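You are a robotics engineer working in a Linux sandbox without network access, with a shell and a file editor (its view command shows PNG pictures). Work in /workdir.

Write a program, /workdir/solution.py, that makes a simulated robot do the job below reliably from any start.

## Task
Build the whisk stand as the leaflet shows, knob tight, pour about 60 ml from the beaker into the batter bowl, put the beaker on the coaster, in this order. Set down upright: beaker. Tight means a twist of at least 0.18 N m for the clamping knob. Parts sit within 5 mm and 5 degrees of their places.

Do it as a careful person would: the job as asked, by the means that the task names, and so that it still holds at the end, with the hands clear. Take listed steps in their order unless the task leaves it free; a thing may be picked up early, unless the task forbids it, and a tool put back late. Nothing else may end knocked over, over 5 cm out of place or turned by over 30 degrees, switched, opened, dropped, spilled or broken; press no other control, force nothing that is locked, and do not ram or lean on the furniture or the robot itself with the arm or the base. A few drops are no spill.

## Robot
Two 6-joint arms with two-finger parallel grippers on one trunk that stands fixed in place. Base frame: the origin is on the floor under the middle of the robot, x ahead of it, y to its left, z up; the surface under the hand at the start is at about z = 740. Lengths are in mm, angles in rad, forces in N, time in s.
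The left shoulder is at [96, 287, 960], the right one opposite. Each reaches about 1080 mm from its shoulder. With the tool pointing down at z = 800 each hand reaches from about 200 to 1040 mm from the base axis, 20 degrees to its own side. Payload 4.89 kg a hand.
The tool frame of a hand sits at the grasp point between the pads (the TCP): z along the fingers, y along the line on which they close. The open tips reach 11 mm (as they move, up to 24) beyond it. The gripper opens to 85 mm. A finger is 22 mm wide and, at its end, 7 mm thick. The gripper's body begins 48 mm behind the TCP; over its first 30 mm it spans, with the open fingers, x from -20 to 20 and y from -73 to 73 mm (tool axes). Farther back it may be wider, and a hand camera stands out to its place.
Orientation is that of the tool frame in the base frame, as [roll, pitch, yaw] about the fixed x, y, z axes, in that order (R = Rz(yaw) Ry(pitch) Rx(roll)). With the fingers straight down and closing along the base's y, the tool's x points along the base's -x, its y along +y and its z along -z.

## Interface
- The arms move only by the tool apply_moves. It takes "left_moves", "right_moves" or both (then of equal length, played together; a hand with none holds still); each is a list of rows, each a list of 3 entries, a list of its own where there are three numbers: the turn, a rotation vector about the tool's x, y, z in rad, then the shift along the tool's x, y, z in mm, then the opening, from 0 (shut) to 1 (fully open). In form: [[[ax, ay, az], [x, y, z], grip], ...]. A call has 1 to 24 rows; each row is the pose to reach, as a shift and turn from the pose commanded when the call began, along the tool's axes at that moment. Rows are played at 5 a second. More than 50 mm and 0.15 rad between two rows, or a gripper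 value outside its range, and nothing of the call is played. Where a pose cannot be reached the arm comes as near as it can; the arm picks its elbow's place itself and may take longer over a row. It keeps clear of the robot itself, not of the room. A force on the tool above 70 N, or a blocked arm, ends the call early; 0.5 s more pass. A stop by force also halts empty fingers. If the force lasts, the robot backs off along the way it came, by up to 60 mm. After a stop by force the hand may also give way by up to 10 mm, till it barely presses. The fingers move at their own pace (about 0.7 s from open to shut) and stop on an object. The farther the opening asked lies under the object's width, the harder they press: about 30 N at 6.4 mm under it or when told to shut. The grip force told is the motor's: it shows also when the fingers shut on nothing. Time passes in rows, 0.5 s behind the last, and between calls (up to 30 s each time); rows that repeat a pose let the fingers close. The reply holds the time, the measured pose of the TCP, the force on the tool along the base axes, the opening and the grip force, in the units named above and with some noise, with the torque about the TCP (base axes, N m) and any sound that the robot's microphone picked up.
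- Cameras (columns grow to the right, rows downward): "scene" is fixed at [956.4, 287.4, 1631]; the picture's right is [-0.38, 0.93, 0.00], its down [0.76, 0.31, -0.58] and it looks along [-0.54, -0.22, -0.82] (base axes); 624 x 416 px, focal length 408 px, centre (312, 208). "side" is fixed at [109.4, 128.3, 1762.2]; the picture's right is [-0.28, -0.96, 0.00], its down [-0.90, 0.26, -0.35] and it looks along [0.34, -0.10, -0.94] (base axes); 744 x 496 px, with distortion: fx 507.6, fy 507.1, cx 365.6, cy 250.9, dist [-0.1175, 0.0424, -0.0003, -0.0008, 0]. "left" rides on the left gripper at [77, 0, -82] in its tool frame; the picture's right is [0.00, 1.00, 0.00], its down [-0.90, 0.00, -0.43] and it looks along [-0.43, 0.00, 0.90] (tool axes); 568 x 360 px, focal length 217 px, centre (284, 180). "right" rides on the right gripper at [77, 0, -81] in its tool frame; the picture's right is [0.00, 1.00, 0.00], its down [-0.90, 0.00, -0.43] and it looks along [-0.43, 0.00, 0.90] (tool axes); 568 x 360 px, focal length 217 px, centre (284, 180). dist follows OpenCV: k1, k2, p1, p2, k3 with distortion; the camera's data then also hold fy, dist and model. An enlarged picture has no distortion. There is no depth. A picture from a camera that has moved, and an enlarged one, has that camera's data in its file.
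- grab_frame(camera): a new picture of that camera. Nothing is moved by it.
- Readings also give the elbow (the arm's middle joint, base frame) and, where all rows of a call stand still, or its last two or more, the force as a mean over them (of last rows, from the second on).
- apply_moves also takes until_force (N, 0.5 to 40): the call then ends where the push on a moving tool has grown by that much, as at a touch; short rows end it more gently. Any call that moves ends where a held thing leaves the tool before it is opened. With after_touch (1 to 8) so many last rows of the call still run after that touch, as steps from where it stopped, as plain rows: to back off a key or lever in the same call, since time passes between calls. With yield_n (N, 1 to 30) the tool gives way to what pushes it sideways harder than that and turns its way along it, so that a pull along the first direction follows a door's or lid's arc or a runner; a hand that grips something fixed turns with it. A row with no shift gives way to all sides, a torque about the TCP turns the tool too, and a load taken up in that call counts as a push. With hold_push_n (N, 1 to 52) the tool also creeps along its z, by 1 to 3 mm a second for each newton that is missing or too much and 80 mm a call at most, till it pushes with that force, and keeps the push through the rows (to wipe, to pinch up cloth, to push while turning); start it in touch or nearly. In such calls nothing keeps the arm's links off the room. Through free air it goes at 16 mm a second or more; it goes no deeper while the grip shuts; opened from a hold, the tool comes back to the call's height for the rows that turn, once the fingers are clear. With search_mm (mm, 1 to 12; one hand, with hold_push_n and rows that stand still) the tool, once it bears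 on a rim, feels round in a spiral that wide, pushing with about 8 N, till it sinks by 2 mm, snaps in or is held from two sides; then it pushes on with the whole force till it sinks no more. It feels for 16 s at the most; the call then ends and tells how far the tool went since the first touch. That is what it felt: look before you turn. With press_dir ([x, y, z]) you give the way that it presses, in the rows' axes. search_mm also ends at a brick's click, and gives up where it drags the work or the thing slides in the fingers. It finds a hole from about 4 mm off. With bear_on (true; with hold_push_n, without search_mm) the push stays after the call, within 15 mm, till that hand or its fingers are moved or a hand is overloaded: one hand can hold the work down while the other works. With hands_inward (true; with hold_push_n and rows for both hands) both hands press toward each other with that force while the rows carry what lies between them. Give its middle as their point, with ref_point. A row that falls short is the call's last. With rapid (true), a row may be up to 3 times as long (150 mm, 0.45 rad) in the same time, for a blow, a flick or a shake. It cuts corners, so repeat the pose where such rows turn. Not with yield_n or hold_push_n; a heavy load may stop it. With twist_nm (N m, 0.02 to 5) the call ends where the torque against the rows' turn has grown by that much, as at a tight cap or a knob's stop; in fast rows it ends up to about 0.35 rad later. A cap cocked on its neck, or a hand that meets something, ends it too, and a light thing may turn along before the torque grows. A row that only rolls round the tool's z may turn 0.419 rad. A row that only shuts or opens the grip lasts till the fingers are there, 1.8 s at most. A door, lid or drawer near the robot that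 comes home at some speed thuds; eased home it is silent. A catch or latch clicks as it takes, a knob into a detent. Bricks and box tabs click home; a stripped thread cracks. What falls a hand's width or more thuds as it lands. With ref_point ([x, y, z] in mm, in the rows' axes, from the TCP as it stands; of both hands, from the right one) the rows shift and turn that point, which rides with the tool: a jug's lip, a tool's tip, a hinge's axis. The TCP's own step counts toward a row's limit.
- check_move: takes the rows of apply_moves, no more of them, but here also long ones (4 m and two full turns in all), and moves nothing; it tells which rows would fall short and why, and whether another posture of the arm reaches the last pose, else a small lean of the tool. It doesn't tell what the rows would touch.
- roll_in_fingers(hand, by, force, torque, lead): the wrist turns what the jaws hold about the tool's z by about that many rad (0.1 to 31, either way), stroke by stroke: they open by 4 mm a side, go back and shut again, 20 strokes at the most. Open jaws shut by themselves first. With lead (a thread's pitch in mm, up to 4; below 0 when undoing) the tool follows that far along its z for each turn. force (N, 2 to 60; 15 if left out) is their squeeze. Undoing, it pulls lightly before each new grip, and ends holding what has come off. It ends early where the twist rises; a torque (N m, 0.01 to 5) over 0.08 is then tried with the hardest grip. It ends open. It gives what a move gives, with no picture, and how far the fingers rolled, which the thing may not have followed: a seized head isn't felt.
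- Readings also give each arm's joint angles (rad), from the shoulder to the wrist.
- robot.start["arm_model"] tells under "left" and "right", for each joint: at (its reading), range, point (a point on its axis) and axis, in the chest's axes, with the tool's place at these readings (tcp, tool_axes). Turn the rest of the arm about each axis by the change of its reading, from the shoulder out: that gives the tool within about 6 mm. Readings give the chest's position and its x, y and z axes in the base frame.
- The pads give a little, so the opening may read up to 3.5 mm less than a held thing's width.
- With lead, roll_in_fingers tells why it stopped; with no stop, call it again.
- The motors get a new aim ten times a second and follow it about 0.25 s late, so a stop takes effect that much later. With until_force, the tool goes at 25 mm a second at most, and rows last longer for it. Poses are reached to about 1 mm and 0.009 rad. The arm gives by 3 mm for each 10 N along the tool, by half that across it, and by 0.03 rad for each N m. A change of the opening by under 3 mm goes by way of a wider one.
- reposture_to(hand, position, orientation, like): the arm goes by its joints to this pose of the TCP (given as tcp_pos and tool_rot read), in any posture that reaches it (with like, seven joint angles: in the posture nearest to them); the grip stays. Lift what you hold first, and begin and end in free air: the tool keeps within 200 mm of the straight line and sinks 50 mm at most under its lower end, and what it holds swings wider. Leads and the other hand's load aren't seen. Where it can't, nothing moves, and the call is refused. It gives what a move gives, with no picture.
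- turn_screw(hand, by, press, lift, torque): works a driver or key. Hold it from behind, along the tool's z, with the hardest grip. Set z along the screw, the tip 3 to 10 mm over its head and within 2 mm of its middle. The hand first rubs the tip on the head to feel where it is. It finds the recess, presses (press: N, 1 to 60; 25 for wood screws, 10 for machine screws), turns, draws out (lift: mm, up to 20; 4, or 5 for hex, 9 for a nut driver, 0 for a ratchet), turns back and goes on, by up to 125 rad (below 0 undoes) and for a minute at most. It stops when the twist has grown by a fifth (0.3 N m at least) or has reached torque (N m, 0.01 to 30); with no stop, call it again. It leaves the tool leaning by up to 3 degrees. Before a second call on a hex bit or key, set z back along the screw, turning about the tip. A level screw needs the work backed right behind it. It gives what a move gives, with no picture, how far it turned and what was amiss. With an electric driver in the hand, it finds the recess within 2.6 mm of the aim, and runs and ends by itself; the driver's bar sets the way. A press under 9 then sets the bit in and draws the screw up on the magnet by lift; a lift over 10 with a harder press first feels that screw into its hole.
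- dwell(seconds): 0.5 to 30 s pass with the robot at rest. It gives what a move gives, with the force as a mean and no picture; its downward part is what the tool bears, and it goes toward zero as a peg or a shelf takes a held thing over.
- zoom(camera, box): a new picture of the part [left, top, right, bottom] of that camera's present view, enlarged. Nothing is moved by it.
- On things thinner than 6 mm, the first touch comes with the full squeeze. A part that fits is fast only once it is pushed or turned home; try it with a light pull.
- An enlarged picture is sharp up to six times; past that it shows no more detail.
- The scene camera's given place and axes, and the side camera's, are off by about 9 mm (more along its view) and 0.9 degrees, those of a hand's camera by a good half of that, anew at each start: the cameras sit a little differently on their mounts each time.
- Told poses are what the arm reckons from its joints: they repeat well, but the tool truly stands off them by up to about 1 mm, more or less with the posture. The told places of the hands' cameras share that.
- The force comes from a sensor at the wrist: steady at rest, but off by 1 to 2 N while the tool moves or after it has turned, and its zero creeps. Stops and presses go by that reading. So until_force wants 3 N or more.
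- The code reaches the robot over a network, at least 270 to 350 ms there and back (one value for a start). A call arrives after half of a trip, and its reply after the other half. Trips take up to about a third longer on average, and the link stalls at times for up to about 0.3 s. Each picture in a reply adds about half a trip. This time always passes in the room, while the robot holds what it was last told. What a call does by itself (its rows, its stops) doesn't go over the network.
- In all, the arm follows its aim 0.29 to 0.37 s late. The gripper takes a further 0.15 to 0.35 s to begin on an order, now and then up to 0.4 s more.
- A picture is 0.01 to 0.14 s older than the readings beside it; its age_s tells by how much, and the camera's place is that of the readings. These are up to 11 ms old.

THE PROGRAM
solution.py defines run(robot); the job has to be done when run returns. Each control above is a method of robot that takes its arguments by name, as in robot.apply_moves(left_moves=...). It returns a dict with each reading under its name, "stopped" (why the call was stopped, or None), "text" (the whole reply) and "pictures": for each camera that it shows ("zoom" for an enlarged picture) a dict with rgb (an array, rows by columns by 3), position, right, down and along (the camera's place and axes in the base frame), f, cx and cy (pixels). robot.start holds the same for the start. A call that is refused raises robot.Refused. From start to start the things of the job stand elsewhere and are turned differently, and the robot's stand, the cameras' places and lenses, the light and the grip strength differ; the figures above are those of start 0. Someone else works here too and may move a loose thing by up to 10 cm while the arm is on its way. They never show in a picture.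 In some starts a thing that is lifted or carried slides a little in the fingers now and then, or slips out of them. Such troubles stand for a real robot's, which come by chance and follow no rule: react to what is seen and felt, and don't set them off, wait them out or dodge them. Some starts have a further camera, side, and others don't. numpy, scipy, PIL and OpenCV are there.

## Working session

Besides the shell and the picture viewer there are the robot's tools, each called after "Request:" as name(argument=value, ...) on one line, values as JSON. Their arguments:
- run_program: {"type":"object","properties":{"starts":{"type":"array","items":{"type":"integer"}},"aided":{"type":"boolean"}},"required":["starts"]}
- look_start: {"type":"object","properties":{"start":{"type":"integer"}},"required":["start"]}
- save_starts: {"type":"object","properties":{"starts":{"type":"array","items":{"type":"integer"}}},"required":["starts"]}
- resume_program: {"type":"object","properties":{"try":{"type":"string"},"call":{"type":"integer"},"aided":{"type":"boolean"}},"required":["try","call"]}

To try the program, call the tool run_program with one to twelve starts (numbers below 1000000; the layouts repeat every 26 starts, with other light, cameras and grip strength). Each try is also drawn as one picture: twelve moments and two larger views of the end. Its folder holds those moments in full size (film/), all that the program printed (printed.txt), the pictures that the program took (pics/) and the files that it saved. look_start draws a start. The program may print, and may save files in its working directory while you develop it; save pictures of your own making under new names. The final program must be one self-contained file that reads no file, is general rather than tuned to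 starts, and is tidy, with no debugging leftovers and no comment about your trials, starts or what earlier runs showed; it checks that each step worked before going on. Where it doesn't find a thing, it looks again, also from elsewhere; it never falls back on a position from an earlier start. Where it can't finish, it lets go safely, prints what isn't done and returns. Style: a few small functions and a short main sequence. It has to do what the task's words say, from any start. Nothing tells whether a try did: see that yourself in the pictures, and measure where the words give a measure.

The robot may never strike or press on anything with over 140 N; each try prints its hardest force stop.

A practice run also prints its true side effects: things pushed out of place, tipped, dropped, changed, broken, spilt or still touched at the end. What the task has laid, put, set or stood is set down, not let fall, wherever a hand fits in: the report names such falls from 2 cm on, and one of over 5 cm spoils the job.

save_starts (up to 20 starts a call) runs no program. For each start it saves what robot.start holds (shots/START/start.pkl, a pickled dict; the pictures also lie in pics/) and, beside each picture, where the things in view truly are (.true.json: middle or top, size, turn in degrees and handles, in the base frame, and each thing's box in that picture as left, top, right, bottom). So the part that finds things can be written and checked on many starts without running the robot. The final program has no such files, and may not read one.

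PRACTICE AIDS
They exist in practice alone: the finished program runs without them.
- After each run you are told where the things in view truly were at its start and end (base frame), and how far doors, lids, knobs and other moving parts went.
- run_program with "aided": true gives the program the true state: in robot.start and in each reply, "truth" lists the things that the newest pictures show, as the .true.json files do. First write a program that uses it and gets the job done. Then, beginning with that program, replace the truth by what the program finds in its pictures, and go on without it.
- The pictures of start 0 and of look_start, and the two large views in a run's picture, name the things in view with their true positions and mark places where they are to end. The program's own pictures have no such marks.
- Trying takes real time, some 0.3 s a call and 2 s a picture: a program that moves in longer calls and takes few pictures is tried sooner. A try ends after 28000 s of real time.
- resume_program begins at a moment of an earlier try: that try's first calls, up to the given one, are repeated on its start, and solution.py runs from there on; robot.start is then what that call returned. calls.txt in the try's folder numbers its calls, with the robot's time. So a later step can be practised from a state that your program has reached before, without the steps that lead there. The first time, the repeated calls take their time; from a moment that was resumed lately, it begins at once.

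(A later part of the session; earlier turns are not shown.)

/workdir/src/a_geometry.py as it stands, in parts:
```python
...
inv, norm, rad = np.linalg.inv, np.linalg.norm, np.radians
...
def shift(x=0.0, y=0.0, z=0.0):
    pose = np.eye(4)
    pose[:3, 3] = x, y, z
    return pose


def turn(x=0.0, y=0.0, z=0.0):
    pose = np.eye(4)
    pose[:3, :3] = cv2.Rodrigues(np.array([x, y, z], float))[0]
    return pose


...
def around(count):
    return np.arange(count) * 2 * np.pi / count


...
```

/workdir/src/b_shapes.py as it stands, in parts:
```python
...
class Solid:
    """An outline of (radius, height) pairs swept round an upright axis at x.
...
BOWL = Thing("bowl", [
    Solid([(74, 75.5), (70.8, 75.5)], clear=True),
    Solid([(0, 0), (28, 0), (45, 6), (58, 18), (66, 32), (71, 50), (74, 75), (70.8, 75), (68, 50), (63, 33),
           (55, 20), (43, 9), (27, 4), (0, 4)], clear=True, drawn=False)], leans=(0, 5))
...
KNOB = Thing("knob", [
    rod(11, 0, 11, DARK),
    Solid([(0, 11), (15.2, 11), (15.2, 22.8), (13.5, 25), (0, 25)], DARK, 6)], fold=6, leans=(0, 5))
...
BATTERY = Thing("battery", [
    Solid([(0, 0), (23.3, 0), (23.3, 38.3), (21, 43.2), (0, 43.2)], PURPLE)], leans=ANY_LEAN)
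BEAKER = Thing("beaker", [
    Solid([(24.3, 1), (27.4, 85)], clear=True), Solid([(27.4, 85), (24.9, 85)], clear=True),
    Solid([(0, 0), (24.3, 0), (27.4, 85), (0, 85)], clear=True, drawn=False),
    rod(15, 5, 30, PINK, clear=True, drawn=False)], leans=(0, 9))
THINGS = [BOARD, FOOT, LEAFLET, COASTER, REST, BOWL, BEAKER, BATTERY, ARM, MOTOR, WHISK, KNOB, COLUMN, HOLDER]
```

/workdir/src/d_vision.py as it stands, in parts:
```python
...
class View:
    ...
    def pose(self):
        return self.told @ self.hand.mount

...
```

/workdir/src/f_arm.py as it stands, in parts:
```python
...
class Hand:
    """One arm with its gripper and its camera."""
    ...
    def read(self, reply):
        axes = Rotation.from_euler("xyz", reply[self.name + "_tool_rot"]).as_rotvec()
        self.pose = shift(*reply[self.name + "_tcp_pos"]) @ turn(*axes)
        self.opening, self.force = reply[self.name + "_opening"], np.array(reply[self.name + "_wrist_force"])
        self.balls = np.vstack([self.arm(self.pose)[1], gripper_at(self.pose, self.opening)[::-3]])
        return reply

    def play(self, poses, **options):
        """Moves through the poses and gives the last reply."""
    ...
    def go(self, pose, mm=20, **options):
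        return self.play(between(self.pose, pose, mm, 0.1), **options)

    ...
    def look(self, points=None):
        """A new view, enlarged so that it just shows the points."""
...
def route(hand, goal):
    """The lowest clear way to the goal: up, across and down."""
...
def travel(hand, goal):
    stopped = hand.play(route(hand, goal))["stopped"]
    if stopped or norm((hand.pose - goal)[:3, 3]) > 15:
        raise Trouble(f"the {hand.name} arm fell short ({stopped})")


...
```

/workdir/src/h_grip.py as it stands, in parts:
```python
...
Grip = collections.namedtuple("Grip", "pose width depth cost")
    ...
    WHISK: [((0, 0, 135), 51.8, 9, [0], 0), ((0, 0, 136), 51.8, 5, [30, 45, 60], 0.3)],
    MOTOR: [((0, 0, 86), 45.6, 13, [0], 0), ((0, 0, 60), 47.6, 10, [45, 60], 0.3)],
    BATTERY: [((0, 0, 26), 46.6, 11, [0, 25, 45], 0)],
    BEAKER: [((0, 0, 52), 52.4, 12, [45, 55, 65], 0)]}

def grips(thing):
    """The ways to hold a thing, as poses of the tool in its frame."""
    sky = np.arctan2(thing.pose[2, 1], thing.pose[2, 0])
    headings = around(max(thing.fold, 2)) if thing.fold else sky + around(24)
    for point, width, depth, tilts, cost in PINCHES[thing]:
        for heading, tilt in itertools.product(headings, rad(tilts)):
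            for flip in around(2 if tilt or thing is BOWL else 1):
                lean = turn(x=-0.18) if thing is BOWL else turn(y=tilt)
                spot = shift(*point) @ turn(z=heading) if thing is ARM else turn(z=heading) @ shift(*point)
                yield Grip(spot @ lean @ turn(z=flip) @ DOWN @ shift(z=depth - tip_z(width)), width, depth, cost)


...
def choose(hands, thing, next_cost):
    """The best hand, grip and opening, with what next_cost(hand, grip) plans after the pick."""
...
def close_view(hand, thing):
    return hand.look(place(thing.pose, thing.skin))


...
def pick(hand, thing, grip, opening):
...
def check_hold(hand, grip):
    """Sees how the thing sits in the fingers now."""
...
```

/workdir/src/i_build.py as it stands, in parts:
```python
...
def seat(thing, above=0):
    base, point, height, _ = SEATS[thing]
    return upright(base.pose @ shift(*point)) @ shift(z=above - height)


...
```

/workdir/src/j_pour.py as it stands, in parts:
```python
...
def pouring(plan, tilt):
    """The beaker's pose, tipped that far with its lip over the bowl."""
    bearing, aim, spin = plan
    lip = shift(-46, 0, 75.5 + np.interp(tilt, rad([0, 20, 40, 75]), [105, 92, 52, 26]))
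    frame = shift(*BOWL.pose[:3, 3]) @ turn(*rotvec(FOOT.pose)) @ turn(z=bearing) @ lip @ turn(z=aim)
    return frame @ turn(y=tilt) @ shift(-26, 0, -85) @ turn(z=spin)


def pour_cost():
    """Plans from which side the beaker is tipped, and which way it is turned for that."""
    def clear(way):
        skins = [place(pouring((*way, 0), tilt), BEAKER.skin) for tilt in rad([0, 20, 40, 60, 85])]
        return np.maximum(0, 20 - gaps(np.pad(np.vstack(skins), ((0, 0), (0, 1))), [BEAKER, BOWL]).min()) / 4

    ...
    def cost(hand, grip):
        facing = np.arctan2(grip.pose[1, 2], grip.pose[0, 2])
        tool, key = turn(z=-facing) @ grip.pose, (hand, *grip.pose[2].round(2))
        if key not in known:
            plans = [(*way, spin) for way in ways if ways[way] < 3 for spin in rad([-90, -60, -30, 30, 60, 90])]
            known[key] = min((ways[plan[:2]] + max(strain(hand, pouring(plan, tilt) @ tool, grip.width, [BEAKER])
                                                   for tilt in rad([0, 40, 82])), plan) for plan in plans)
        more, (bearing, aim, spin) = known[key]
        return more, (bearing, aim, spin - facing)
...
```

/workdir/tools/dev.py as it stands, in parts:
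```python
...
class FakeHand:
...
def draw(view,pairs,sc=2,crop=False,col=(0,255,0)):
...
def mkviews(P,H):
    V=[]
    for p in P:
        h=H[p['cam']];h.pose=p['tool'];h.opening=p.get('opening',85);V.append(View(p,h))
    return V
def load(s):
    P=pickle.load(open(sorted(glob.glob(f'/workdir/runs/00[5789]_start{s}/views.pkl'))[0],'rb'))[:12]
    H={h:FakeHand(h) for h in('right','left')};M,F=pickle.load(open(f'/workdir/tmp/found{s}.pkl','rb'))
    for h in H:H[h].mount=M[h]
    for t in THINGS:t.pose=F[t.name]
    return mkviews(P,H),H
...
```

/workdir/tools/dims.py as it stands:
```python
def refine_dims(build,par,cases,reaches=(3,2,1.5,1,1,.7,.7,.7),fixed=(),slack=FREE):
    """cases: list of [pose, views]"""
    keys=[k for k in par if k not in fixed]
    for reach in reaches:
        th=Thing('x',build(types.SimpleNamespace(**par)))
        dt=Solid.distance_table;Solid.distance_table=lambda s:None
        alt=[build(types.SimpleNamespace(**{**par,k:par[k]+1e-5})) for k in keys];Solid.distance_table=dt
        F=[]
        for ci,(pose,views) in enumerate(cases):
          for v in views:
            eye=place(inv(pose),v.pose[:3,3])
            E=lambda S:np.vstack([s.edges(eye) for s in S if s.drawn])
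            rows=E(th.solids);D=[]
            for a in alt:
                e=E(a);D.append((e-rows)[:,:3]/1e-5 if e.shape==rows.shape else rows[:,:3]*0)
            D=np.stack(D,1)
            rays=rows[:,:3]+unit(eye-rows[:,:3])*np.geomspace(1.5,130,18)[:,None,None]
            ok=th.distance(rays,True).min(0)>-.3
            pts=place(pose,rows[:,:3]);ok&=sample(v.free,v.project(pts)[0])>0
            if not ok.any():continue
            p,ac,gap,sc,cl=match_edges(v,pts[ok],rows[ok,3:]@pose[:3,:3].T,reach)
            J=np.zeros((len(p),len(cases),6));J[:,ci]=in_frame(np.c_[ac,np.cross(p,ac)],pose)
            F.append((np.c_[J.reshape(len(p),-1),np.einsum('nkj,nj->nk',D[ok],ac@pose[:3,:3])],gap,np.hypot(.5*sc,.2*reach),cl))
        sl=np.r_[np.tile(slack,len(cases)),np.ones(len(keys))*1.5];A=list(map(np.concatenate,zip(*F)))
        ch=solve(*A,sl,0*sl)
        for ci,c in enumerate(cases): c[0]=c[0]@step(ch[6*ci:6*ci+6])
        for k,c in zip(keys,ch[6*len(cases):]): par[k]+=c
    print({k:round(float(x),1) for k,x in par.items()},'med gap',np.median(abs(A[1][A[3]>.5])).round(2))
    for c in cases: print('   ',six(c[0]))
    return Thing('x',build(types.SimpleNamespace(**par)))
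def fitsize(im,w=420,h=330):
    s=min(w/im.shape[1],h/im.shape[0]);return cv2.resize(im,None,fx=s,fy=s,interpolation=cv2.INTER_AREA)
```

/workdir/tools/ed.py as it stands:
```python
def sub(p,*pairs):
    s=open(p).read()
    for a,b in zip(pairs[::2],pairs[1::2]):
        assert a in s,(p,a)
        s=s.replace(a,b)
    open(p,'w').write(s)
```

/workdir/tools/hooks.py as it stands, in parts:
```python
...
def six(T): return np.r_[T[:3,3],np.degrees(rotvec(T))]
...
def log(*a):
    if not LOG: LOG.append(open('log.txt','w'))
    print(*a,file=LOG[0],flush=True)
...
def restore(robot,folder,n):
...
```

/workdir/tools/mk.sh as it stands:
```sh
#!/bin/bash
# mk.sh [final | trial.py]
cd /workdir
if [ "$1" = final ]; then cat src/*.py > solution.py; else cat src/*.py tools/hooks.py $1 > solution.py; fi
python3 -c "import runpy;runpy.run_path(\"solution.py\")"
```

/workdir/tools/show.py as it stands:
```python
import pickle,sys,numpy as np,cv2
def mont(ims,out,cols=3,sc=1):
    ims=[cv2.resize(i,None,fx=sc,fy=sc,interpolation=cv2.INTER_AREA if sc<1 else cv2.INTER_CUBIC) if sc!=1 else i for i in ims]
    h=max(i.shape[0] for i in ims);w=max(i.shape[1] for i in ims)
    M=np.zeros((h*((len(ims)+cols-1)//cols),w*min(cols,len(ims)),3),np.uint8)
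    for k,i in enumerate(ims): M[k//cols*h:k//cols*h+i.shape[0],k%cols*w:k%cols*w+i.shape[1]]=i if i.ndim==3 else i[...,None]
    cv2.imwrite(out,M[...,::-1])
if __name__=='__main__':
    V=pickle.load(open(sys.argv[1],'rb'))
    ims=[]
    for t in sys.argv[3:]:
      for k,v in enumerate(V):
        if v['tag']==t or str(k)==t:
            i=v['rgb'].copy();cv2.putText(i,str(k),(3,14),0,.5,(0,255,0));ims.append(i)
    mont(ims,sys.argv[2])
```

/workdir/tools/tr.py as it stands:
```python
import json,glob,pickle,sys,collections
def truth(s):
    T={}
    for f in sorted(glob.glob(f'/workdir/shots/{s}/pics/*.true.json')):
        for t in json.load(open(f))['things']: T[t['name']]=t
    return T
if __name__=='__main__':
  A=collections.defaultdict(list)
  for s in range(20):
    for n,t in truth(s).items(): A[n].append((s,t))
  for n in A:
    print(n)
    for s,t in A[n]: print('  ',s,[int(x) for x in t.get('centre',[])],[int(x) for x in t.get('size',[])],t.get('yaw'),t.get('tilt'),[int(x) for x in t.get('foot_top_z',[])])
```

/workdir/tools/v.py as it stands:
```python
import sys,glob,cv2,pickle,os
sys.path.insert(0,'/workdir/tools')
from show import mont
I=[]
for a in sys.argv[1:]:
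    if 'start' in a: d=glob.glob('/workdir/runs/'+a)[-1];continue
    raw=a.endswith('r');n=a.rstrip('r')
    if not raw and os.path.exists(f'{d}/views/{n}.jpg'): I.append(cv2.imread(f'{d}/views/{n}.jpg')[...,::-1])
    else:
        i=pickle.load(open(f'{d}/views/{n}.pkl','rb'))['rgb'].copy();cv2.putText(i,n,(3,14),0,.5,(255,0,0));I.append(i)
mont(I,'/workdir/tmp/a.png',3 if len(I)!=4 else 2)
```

View /workdir/tmp/a.png

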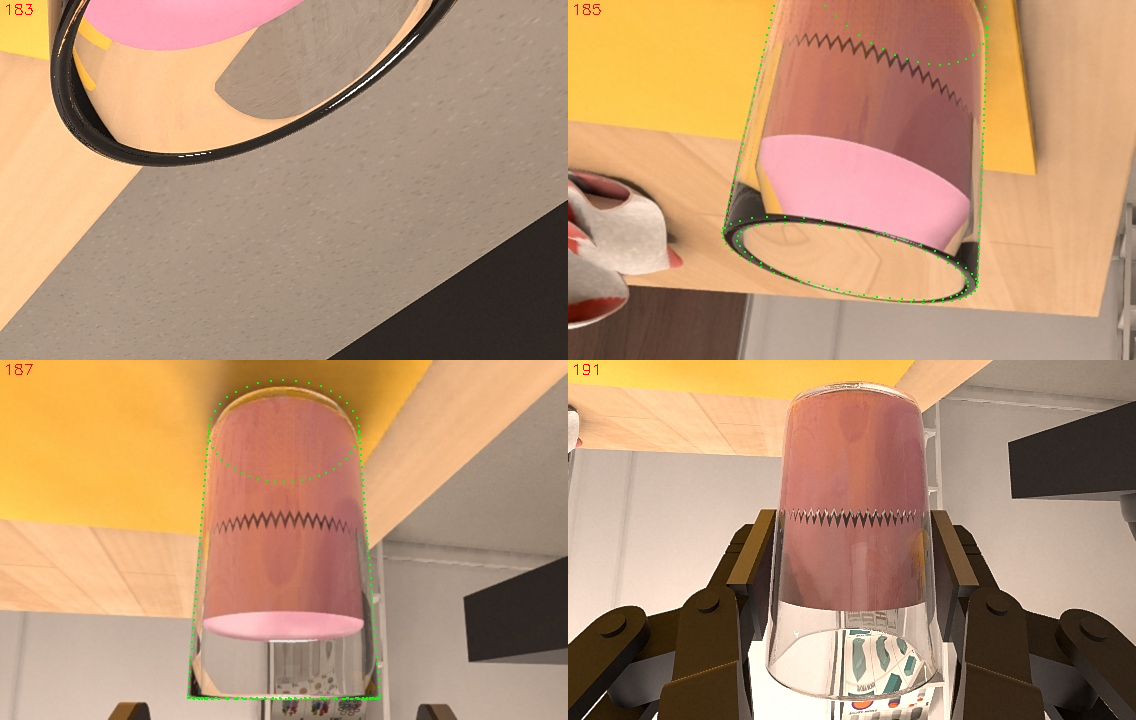

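View /workdir/runs/013_start0/film.png

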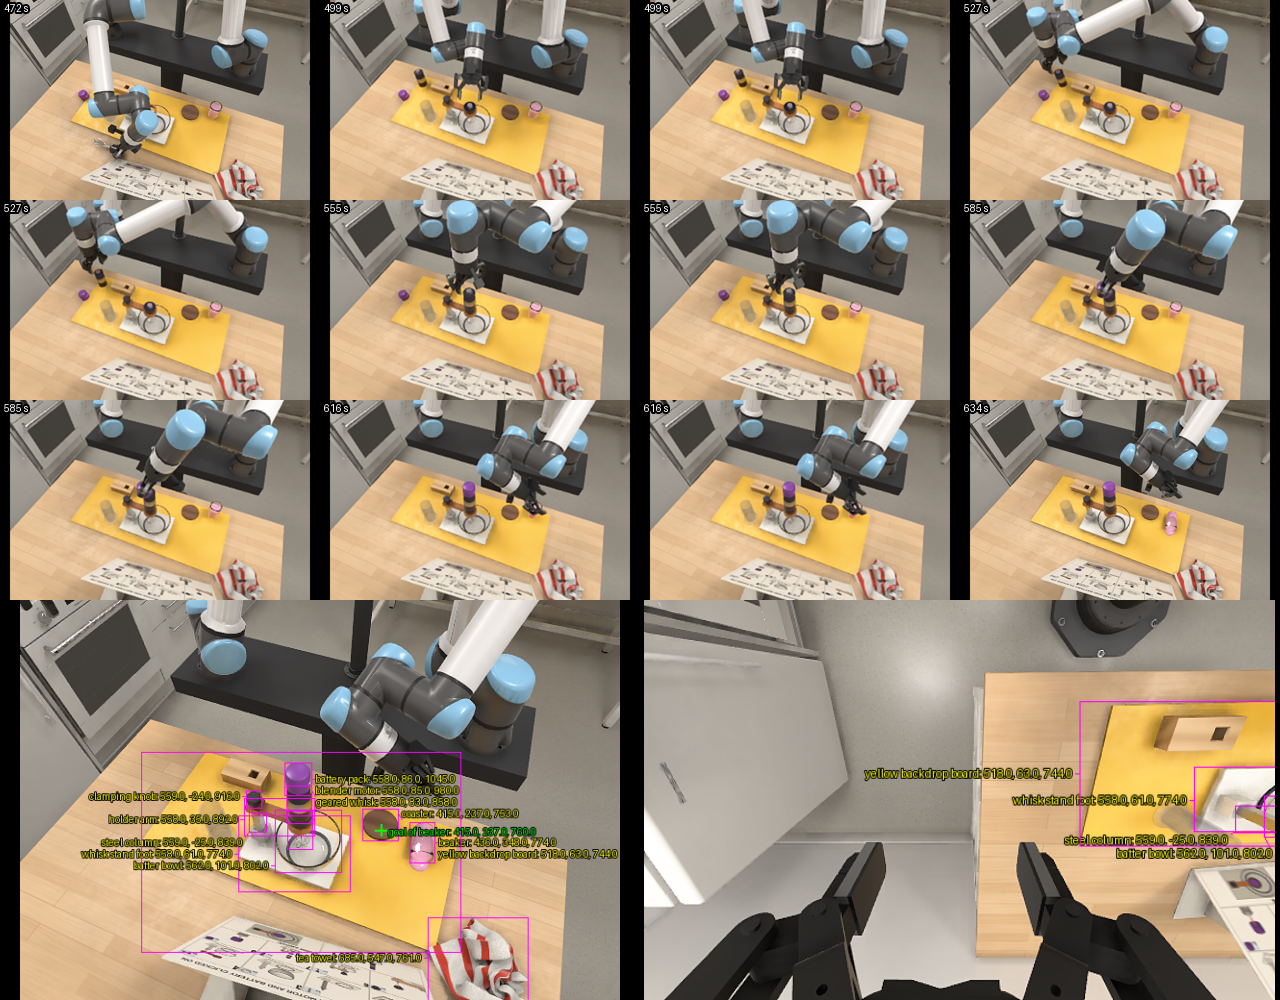

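```bash
cd /workdir && cat > tmp/e1.py <<'EOF'
def trial(robot):
    hands=restore(robot,'013_start0',191);hand=hands[0];grip=Grip(None,52.4,12,0)
    plan=(0.8726646259971648,0,-2.8291138035247965)
    tool=lambda t:pouring(plan,rad(t))@inv(hand.hold)
    R=route(hand,tool(0))
    for p in R[:12]: log(six(p@hand.hold))
    for k in range(4):
        hand.go(shift(z=30)@hand.pose,10);hand.look();log(robot.truth['beaker'])
    travel(hand,tool(0))
    hand.look()
    for top in (50,60,70):
        hand.play([tool(t) for t in list(range(5,35,5))+list(range(35,top+1,1))])
        robot.dwell(seconds=2)
        hand.look();robot.grab_frame(camera='scene');log(robot.truth['beaker'],robot.truth['batter bowl'])
        hand.play([tool(t) for t in range(top,-1,-5)])
        check_hold(hand,grip);log(robot.truth['beaker'],robot.truth['batter bowl'])
EOF
tools/mk.sh tmp/e1.py
```

```text
(no output)
```

Request:
resume_program(try="013_start0", call=191, aided=true)

```text
start 0: the program ran to its end; ended at 703 s after 31 calls; force stops 0; side effects: batter cup is still touched; picture: runs/014_start0/film.png
truly, at the start (base frame, mm): whisk stand foot middle [558.0, 61.0, 774.0], turned -89.0 degrees; steel column middle [406.0, -58.0, 823.0], turned 108.0 degrees; batter bowl middle [590.0, 293.0, 787.0], turned -114.0 degrees; holder arm middle [418.0, 92.0, 758.0], turned -92.0 degrees; geared whisk middle [734.0, -56.0, 763.0], turned 178.0 degrees; clamping knob middle [412.0, -182.0, 797.0], turned -89.0 degrees; blender motor middle [418.0, -277.0, 804.0], turned -54.0 degrees; battery pack middle [534.0, -321.0, 767.0], turned -155.0 degrees; beaker middle [386.0, 346.0, 791.0], turned 73.0 degrees; coaster middle [415.0, 237.0, 753.0],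 turned -89.0 degrees; whisk holder middle [595.0, -121.0, 813.0], turned -89.0 degrees; column rest middle [411.0, -149.0, 766.0], turned -89.0 degrees; tea towel middle [685.0, 547.0, 761.0], its own corners [[803.0, 566.0, 741.0], [676.0, 620.0, 741.0], [618.0, 479.0, 741.0], [644.0, 436.0, 741.0]], 22% lying open; yellow backdrop board middle [518.0, 63.0, 744.0], turned -89.0 degrees
truly, at the end (base frame, mm): whisk stand foot middle [558.0, 61.0, 775.0], turned -89.0 degrees; steel column middle [559.0, -25.0, 840.0], turned 91.0 degrees; batter bowl middle [562.0, 101.0, 802.0], turned -113.0 degrees; holder arm middle [558.0, 35.0, 893.0], turned -89.0 degrees; geared whisk middle [557.0, 83.0, 858.0], turned 119.0 degrees; clamping knob middle [559.0, -24.0, 916.0], turned 2.0 degrees; blender motor middle [557.0, 85.0, 980.0], turned -84.0 degrees; battery pack middle [557.0, 86.0, 1045.0], turned -153.0 degrees; beaker middle [504.0, 146.0, 903.0], turned -124.0 degrees; coaster middle [415.0, 237.0, 753.0], turned -89.0 degrees; yellow backdrop board middle [518.0, 63.0, 745.0], turned -89.0 degrees; whisk holder middle [596.0, -121.0, 813.0], turned -89.0 degrees; whisk stand leaflet middle [833.0, 222.0, 873.0], turned -84.0 degrees; column rest middle [411.0, -148.0, 766.0], turned -89.0 degrees
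```

```bash
cd /workdir; cut -c1-400 runs/014*/log.txt | grep -v "^      " | grep -v "g=85  p" | head -90
```

```text
[385.22 349.78 818.15   0.85   0.19   0.06]
[385.22 349.78 855.47   0.85   0.19   0.06]
[385.22 349.78 874.13   0.85   0.19   0.06]
[389.74 344.73 874.13   0.86   0.14  -5.67]
[394.28 339.56 874.13   0.87   0.1  -11.4 ]
[398.81 334.27 874.13   0.87   0.06 -17.12]
[403.34 328.87 874.13   0.88   0.01 -22.85]
[407.85 323.35 874.13   0.88  -0.03 -28.58]
[412.32 317.72 874.13   0.88  -0.08 -34.31]
[416.75 311.98 874.13   0.88  -0.12 -40.04]
[421.12 306.14 874.13   0.88  -0.17 -45.76]
[425.43 300.21 874.13   0.88  -0.21 -51.49]
#192 634s apply l n=5 g=0  p=[387.8, 338.1, 866.5] F=[0.0, -0.4, -2.4] M=[0.07, 0.02, -0.02] op=52.2 
{'name': 'beaker', 'centre': [386.0, 346.0, 851.0], 'size': [55.0, 54.0, 85.0], 'yaw': 73.0, 'tilt': 0, 'foot_top_z': [808.0, 893.0]}
#194 636s apply l n=5 g=0  p=[387.4, 338.4, 896.5] F=[0.2, -0.2, -2.4] M=[0.05, 0.04, 0.02] op=52.2 
{'name': 'beaker', 'centre': [386.0, 346.0, 881.0], 'size': [55.0, 54.0, 85.0], 'yaw': 73.0, 'tilt': 0, 'foot_top_z': [838.0, 924.0]}
#196 639s apply l n=5 g=0  p=[387.5, 339.1, 926.4] F=[0.7, 0.2, -2.3] M=[0.01, 0.06, 0.07] op=52.2 
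{'name': 'beaker', 'centre': [386.0, 347.0, 910.0], 'size': [55.0, 54.0, 85.0], 'yaw': 73.0, 'tilt': 0, 'foot_top_z': [868.0, 953.0]}
#198 642s apply l n=5 g=0  p=[388.1, 339.1, 956.4] F=[0.3, -0.1, -2.0] M=[0.0, 0.02, 0.0] op=52.2 
{'name': 'beaker', 'centre': [387.0, 347.0, 941.0], 'size': [55.0, 54.0, 85.0], 'yaw': 73.0, 'tilt': 0, 'foot_top_z': [898.0, 983.0]}
#200 648s apply l n=24 g=0  p=[461.9, 223.0, 940.8] F=[0.5, -1.0, -3.0] M=[-0.01, -0.01, 0.2] op=51.1 
#201 652s apply l n=16 g=0  p=[505.3, 154.5, 916.4] F=[0.9, -0.7, -4.3] M=[-0.28, 0.15, 0.05] op=51.1 
#203 658s apply l n=23 g=0  p=[497.8, 161.3, 891.6] F=[1.9, 1.3, -5.2] M=[-0.4, 0.41, 0.14] op=51.1 
#204 661s dwell r n= g=-1 {'seconds': 2} p=[406.6, -599.2, 1148.6] F=[0.2, 1.7, 1.4] M=[-0.3, 0.06, 0.03] op=70.3 
{'name': 'beaker', 'centre': [487.0, 160.0, 879.0], 'size': [55.0, 54.0, 85.0], 'yaw': -130.0, 'tilt': 53, 'foot_top_z': [829.0, 929.0]} {'name': 'batter bowl', 'centre': [562.0, 101.0, 802.0], 'size': [148.0, 148.0, 76.0], 'yaw': -113.0, 'tilt': 0, 'foot_top_z': [764.0, 840.0]}
#207 666s apply l n=12 g=0  p=[506.1, 155.4, 916.4] F=[0.8, -0.8, -4.6] M=[-0.3, 0.15, 0.07] op=51.1 
   fit beaker v[208] like 0.45 moved [-1.37 -0.23 -0.33 -0.    3.72  0.03] at [504.56 147.57 861.53] err [ 0.2  -1.15  1.94] tilt 3.8/6 yaw 159.3/-125.0
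{'name': 'beaker', 'centre': [504.0, 146.0, 902.0], 'size': [55.0, 54.0, 85.0], 'yaw': -125.0, 'tilt': 6, 'foot_top_z': [856.0, 949.0]} {'name': 'batter bowl', 'centre': [562.0, 101.0, 802.0], 'size': [148.0, 148.0, 76.0], 'yaw': -113.0, 'tilt': 0, 'foot_top_z': [764.0, 840.0]}
#209 672s apply l n=24 g=0  p=[496.2, 162.5, 890.2] F=[1.9, 1.3, -5.2] M=[-0.41, 0.41, 0.12] op=51.1 
#210 675s apply l n=10 g=0  p=[497.3, 162.9, 889.8] F=[2.0, 1.7, -5.3] M=[-0.41, 0.43, 0.17] op=50.7 
#211 678s dwell r n= g=-1 {'seconds': 2} p=[406.6, -599.2, 1148.6] F=[0.7, 2.1, 0.9] M=[-0.34, 0.12, 0.02] op=70.3 
{'name': 'beaker', 'centre': [487.0, 156.0, 879.0], 'size': [55.0, 54.0, 85.0], 'yaw': -125.0, 'tilt': 59, 'foot_top_z': [833.0, 925.0]} {'name': 'batter bowl', 'centre': [562.0, 101.0, 802.0], 'size': [148.0, 148.0, 76.0], 'yaw': -113.0, 'tilt': 0, 'foot_top_z': [764.0, 840.0]}
#214 683s apply l n=14 g=0  p=[506.2, 155.2, 915.6] F=[1.0, -0.7, -4.4] M=[-0.3, 0.14, 0.05] op=50.7 
   fit beaker v[215] like 0.36 moved [-4.    0.09  1.72 -0.02 -4.43  0.02] at [503.39 136.49 864.31] err [-0.27 -2.22  0.68] tilt 4.4/1 yaw 159.4/-125.0
{'name': 'beaker', 'centre': [504.0, 142.0, 906.0], 'size': [55.0, 54.0, 85.0], 'yaw': -125.0, 'tilt': 1, 'foot_top_z': [863.0, 949.0]} {'name': 'batter bowl', 'centre': [562.0, 101.0, 802.0], 'size': [148.0, 148.0, 76.0], 'yaw': -113.0, 'tilt': 0, 'foot_top_z': [764.0, 840.0]}
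#216 689s apply l n=24 g=0  p=[496.7, 166.7, 890.6] F=[2.0, 1.6, -5.1] M=[-0.4, 0.42, 0.17] op=50.7 
#217 694s apply l n=20 g=0  p=[499.5, 164.8, 890.6] F=[2.2, 2.5, -5.5] M=[-0.4, 0.5, 0.3] op=50.7 
#218 697s dwell r n= g=-1 {'seconds': 2} p=[406.6, -599.2, 1148.6] F=[0.2, 1.3, 1.8] M=[-0.23, 0.05, 0.02] op=70.3 
{'name': 'beaker', 'centre': [487.0, 160.0, 880.0], 'size': [55.0, 54.0, 85.0], 'yaw': -130.0, 'tilt': 72, 'foot_top_z': [839.0, 922.0]} {'name': 'batter bowl', 'centre': [562.0, 101.0, 802.0], 'size': [148.0, 148.0, 76.0], 'yaw': -113.0, 'tilt': 0, 'foot_top_z': [764.0, 840.0]}
#221 703s apply l n=16 g=0  p=[506.3, 158.5, 914.0] F=[1.0, -0.4, -4.2] M=[-0.3, 0.16, 0.04] op=50.7 
   fit beaker v[222] like 0.40 moved [-0.96  0.   -0.46 -0.04  0.71  0.06] at [504.01 144.09 862.38] err [-0.02 -2.36  1.87] tilt 0.7/3 yaw 159.7/-124.0
{'name': 'beaker', 'centre': [504.0, 146.0, 903.0], 'size': [55.0, 54.0, 85.0], 'yaw': -124.0, 'tilt': 3, 'foot_top_z': [859.0, 948.0]} {'name': 'batter bowl', 'centre': [562.0, 101.0, 802.0], 'size': [148.0, 148.0, 76.0], 'yaw': -113.0, 'tilt': 0, 'foot_top_z': [764.0, 840.0]}
end 702.6 cpu 2.162117589
```

```bash
cd /workdir && python3 tools/v.py 014_start0 199 202 205 208r 212 215r 219 222r 222
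```

```text
(no output)
```

View /workdir/tmp/a.png

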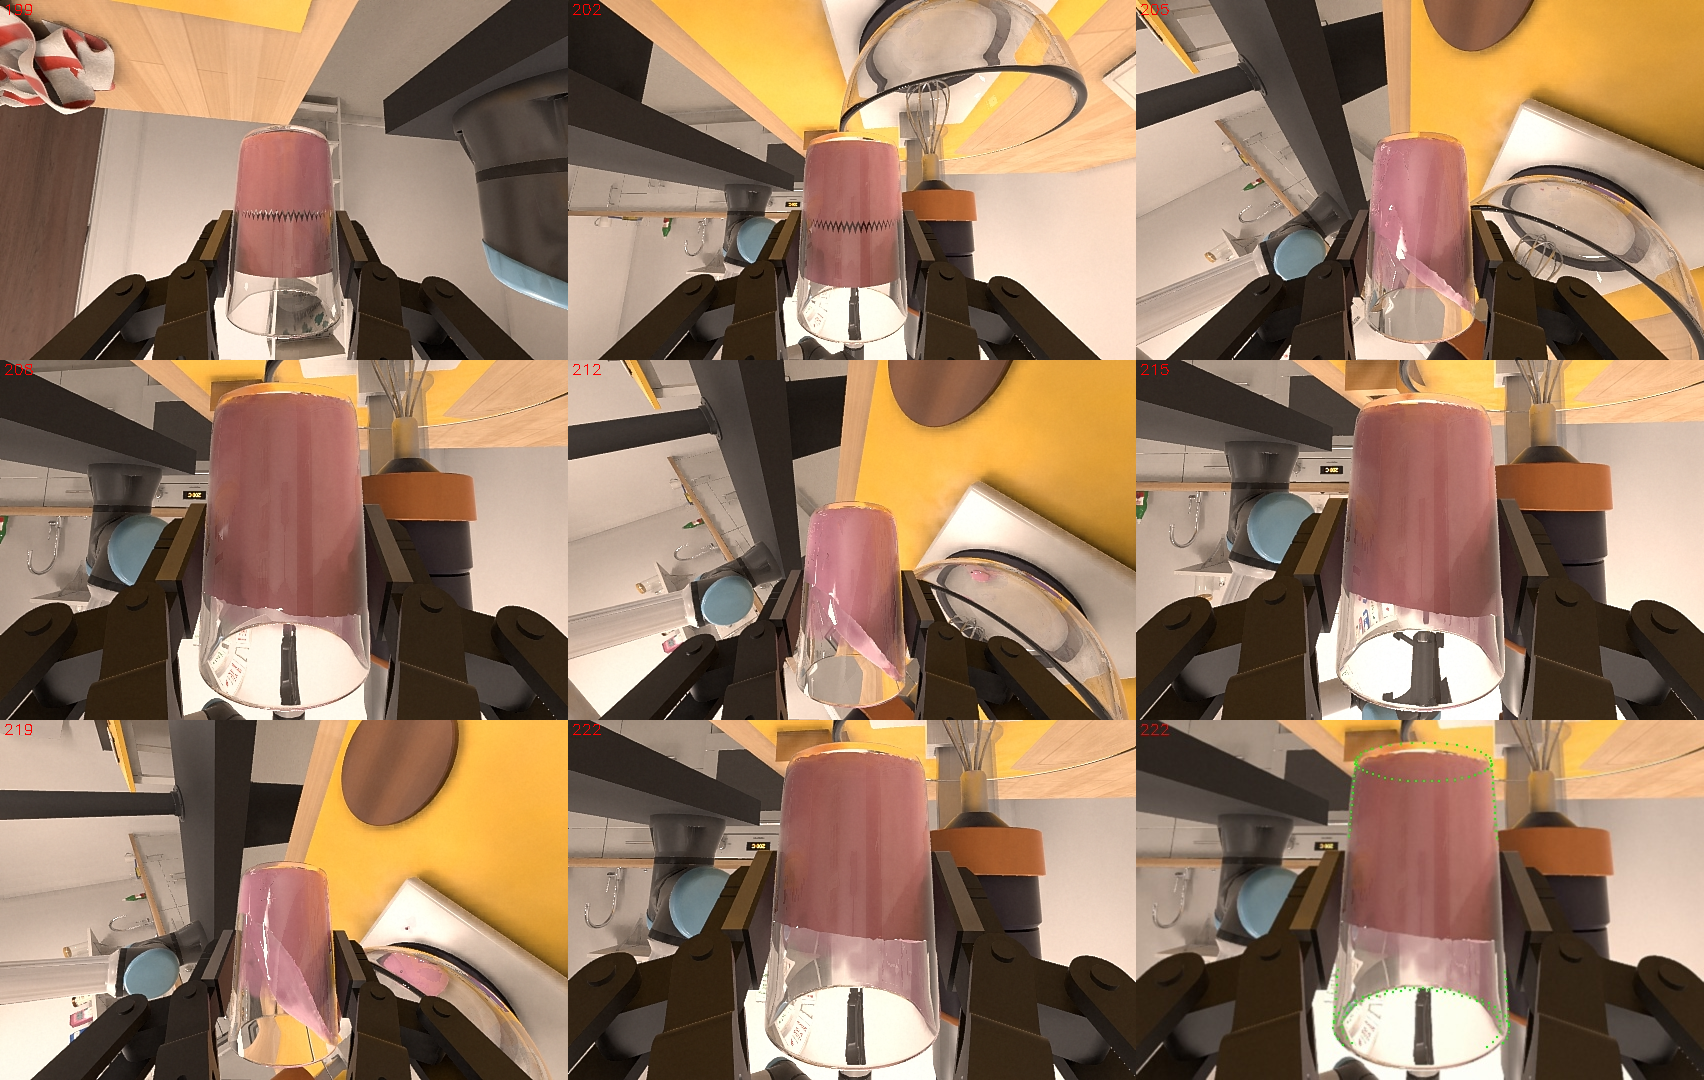

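```bash
cd /workdir && sed -i 's/th.distance(rays,True)/th.distance(np.eye(4),rays,True)/' tools/dims.py && cat >> tools/dev.py <<'EOF'
def state(run,n):
    S=pickle.load(open(f'/workdir/runs/{run}/state/{n}.pkl','rb'));H={}
    for d in S['hands']: H[d['name']]=h=FakeHand(d['name']);vars(h).update(d)
    for t in THINGS: vars(t).update(S['things'][t.name])
    return H
def rviews(run,ns,H): return mkviews([pickle.load(open(f'/workdir/runs/{run}/views/{n}.pkl','rb')) for n in ns],H)
EOF
cat > tmp/m5.py <<'EOF'
exec(open('/workdir/tools/dev.py').read());exec(open('/workdir/tools/dims.py').read())
I=[]
def case(run,th,ns):
    H=state(run,ns[-1]);return [th.pose.copy(),rviews(run,ns,H)]
def go(build,par,cases,**k):
    th=refine_dims(build,par,cases,**k)
    for t in THINGS:t.pose=None
    for c in cases:
        for v in c[1][-2:]: I.append(fitsize(draw(v,[(th,c[0])],2,True),400,330))
a=case('012_start0',BATTERY,[163,165,167]);H=state('012_start0',171);b=[H['left'].pose@H['left'].hold,rviews('012_start0',[172],H)]
go(lambda p:[Solid([(0,0),(p.r0,0),(p.r0+.6,1),(p.r1,p.z1),(p.r2,p.z2),(0,43)])],dict(r0=22,r1=23.3,z1=36,r2=21,z2=41),[a,b,case('012_start0',BATTERY,[180])],fixed=('z1',))
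a=case('013_start0',BEAKER,[183,185,187]);H=state('013_start0',190);b=[H['left'].pose@H['left'].hold,rviews('013_start0',[191],H)]
go(lambda p:[Solid([(p.rb,0),(p.r0,4),(p.r1,p.h)],clear=True),Solid([(p.r1,p.h),(p.r2,p.h)],clear=True)],dict(rb=22,r0=24,r1=27.4,r2=24.9,h=85),[a,b],fixed=('h',))
mont(I,'tmp/a.png',4)
EOF
python3 tmp/m5.py
```

```text
{'r0': 22.8, 'r1': 23.4, 'z1': 36.0, 'r2': 21.0, 'z2': 41.1} med gap 0.07
    [ 533.34 -316.75  746.38   13.89    0.      0.02]
    [ 596.28   87.88 1070.28    2.05    1.8   -89.43]
    [ 558.26   85.27 1024.35   -0.92   -0.55  -89.72]
{'rb': 21.1, 'r0': 24.1, 'r1': 27.3, 'r2': 24.9, 'h': 85.0} med gap 0.17
    [386.21 344.99 749.43  -0.18   0.09   0.06]
    [385.28 347.83 779.78   0.69   0.54   0.05]
```

View /workdir/tmp/a.png

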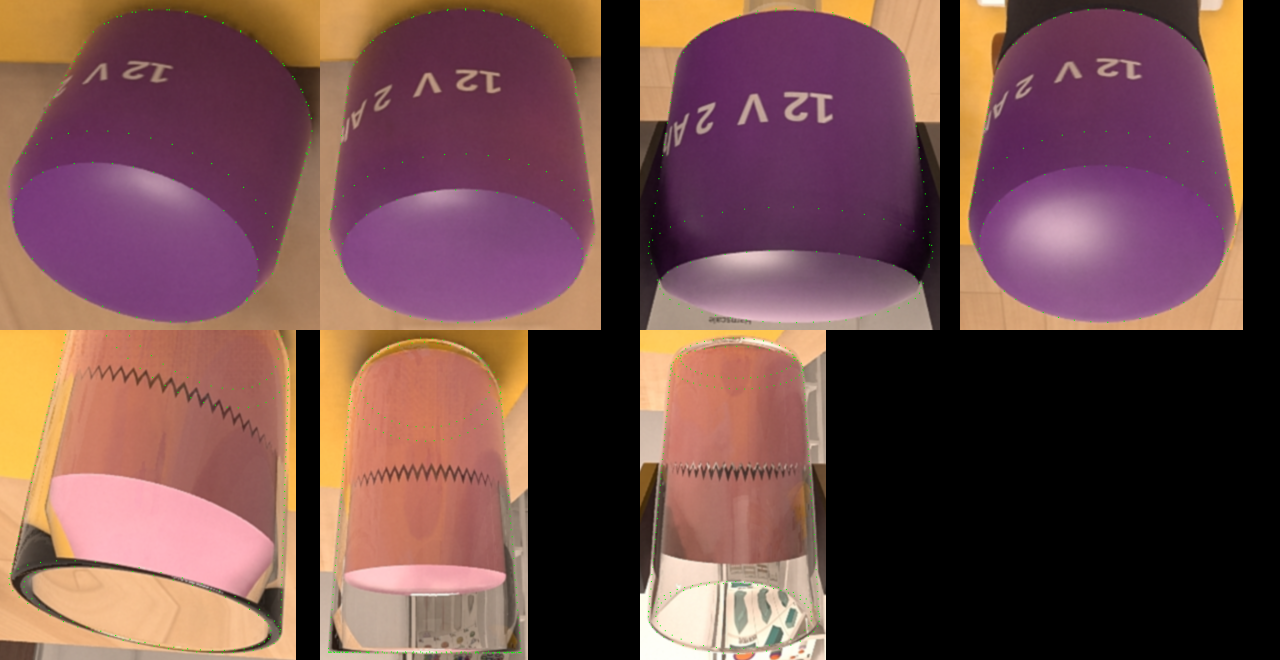

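```bash
cd /workdir && python3 - <<'EOF'
exec(open('tools/ed.py').read())
sub('src/b_shapes.py','[(0, 0), (23.3, 0), (23.3, 38.3), (21, 43.2), (0, 43.2)]','[(0, 0), (23.1, 0), (23.3, 36), (21, 41.1), (0, 43)]',
'Solid([(24.3, 1), (27.4, 85)], clear=True), Solid([(27.4, 85), (24.9, 85)], clear=True)','Solid([(21.1, 0), (24.1, 4), (27.3, 85), (24.9, 85)], clear=True)')
sub('src/h_grip.py','BEAKER: [((0, 0, 52), 52.4, 12, [45, 55, 65], 0)]','BEAKER: [((0, 0, 62), 53, 20, [52, 60], 0)]',
'around(2 if tilt or thing is BOWL else 1)','around(2 if (tilt and thing is not BEAKER) or thing is BOWL else 1)',
'else turn(y=tilt)','else turn(y=-tilt)','(0, 0, 86), 45.6','(0, 0, 86), 48','47.6','48')
sub('src/j_pour.py','rad([-90, -60, -30, 30, 60, 90])','rad([-90, 90])','rad([0, 40, 82])','rad([0, 45, 92])','[0, 20, 40, 60, 85]','[0, 20, 40, 60, 92]')
EOF
cat > tmp/e1.py <<'EOF'
def trial(robot):
    hands=restore(robot,'012_start0',180)
    KNOB.pose=seat(KNOB)
    hand,grip,opening,plan=choose(hands,BEAKER,pour_cost())
    o=Hand.open_to;Hand.open_to=lambda s,w:o(s,w or 49.5)
    pick(hand,BEAKER,grip,opening)
    check_hold(hand,grip)
    tool=lambda t:pouring(plan,rad(t))@inv(hand.hold)
    travel(hand,tool(0))
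    check_hold(hand,grip)
    for top in (70,75,80,85):
        hand.play([tool(t) for t in list(range(5,50,5))+list(np.linspace(50,top,12))])
        robot.dwell(seconds=3)
        hand.look();log(robot.truth['beaker'])
        hand.play([tool(t) for t in range(top,-1,-5)])
        close_view(hand,BEAKER);robot.dwell(seconds=3)
        check_hold(hand,grip)
EOF
tools/mk.sh tmp/e1.py
```

```text
(no output)
```

Request:
resume_program(try="012_start0", call=180, aided=true)

```text
start 0: the program ran to its end; ended at 600 s after 0 calls; force stops 0; side effects: none; picture: runs/015_start0/film.png
truly, at the start (base frame, mm): whisk stand foot middle [558.0, 61.0, 774.0], turned -89.0 degrees; steel column middle [406.0, -58.0, 823.0], turned 108.0 degrees; batter bowl middle [590.0, 293.0, 787.0], turned -114.0 degrees; holder arm middle [418.0, 92.0, 758.0], turned -92.0 degrees; geared whisk middle [734.0, -56.0, 763.0], turned 178.0 degrees; clamping knob middle [412.0, -182.0, 797.0], turned -89.0 degrees; blender motor middle [418.0, -277.0, 804.0], turned -54.0 degrees; battery pack middle [534.0, -321.0, 767.0], turned -155.0 degrees; beaker middle [386.0, 346.0, 791.0], turned 73.0 degrees; coaster middle [415.0, 237.0, 753.0], turned -89.0 degrees; whisk holder middle [595.0, -121.0, 813.0], turned -89.0 degrees; column rest middle [411.0, -149.0, 766.0], turned -89.0 degrees; tea towel middle [685.0, 547.0, 761.0], its own corners [[803.0, 566.0, 741.0], [676.0, 620.0, 741.0], [618.0, 479.0, 741.0], [644.0, 436.0, 741.0]], 22% lying open; yellow backdrop board middle [518.0, 63.0, 744.0], turned -89.0 degrees
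truly, at the end (base frame, mm): whisk stand foot middle [558.0, 61.0, 774.0], turned -89.0 degrees; steel column middle [559.0, -25.0, 839.0], turned 91.0 degrees; batter bowl middle [562.0, 101.0, 802.0], turned -113.0 degrees; holder arm middle [559.0, 35.0, 892.0], turned -89.0 degrees; geared whisk middle [558.0, 83.0, 857.0], turned 119.0 degrees; clamping knob middle [560.0, -24.0, 916.0], turned 2.0 degrees; blender motor middle [558.0, 85.0, 980.0], turned -84.0 degrees; battery pack middle [559.0, 86.0, 1045.0], turned -153.0 degrees; beaker middle [386.0, 346.0, 791.0], turned 73.0 degrees; coaster middle [415.0, 237.0, 753.0], turned -89.0 degrees; yellow backdrop board middle [518.0, 63.0, 744.0], turned -89.0 degrees; whisk holder middle [596.0, -121.0, 813.0], turned -89.0 degrees; whisk stand leaflet middle [833.0, 222.0, 873.0], turned -84.0 degrees; column rest middle [411.0, -148.0, 766.0], turned -89.0 degrees
^^^
  File "solution.py", line 888, in choose
    raise Trouble(f"no hand can take the {thing.name}")
<run_path>.Trouble: no hand can take the beaker
```

```bash
cd /workdir; cut -c1-300 runs/015*/log.txt | grep -v "^      " | grep -v "g=85  p" | grep -v dwell| head -90
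```

```text
!! choose no hand can take the beaker
Traceback (most recent call last):
  File "solution.py", line 1145, in run
    try: globals().get('trial',_run)(SPY)
  File "solution.py", line 1151, in trial
    hand,grip,opening,plan=choose(hands,BEAKER,pour_cost())
  File "solution.py", line 1114, in g
    try: r=f(*a,**k)
  File "solution.py", line 888, in choose
    raise Trouble(f"no hand can take the {thing.name}")
<run_path>.Trouble: no hand can take the beaker

end 600.1 cpu 1.58263372
```

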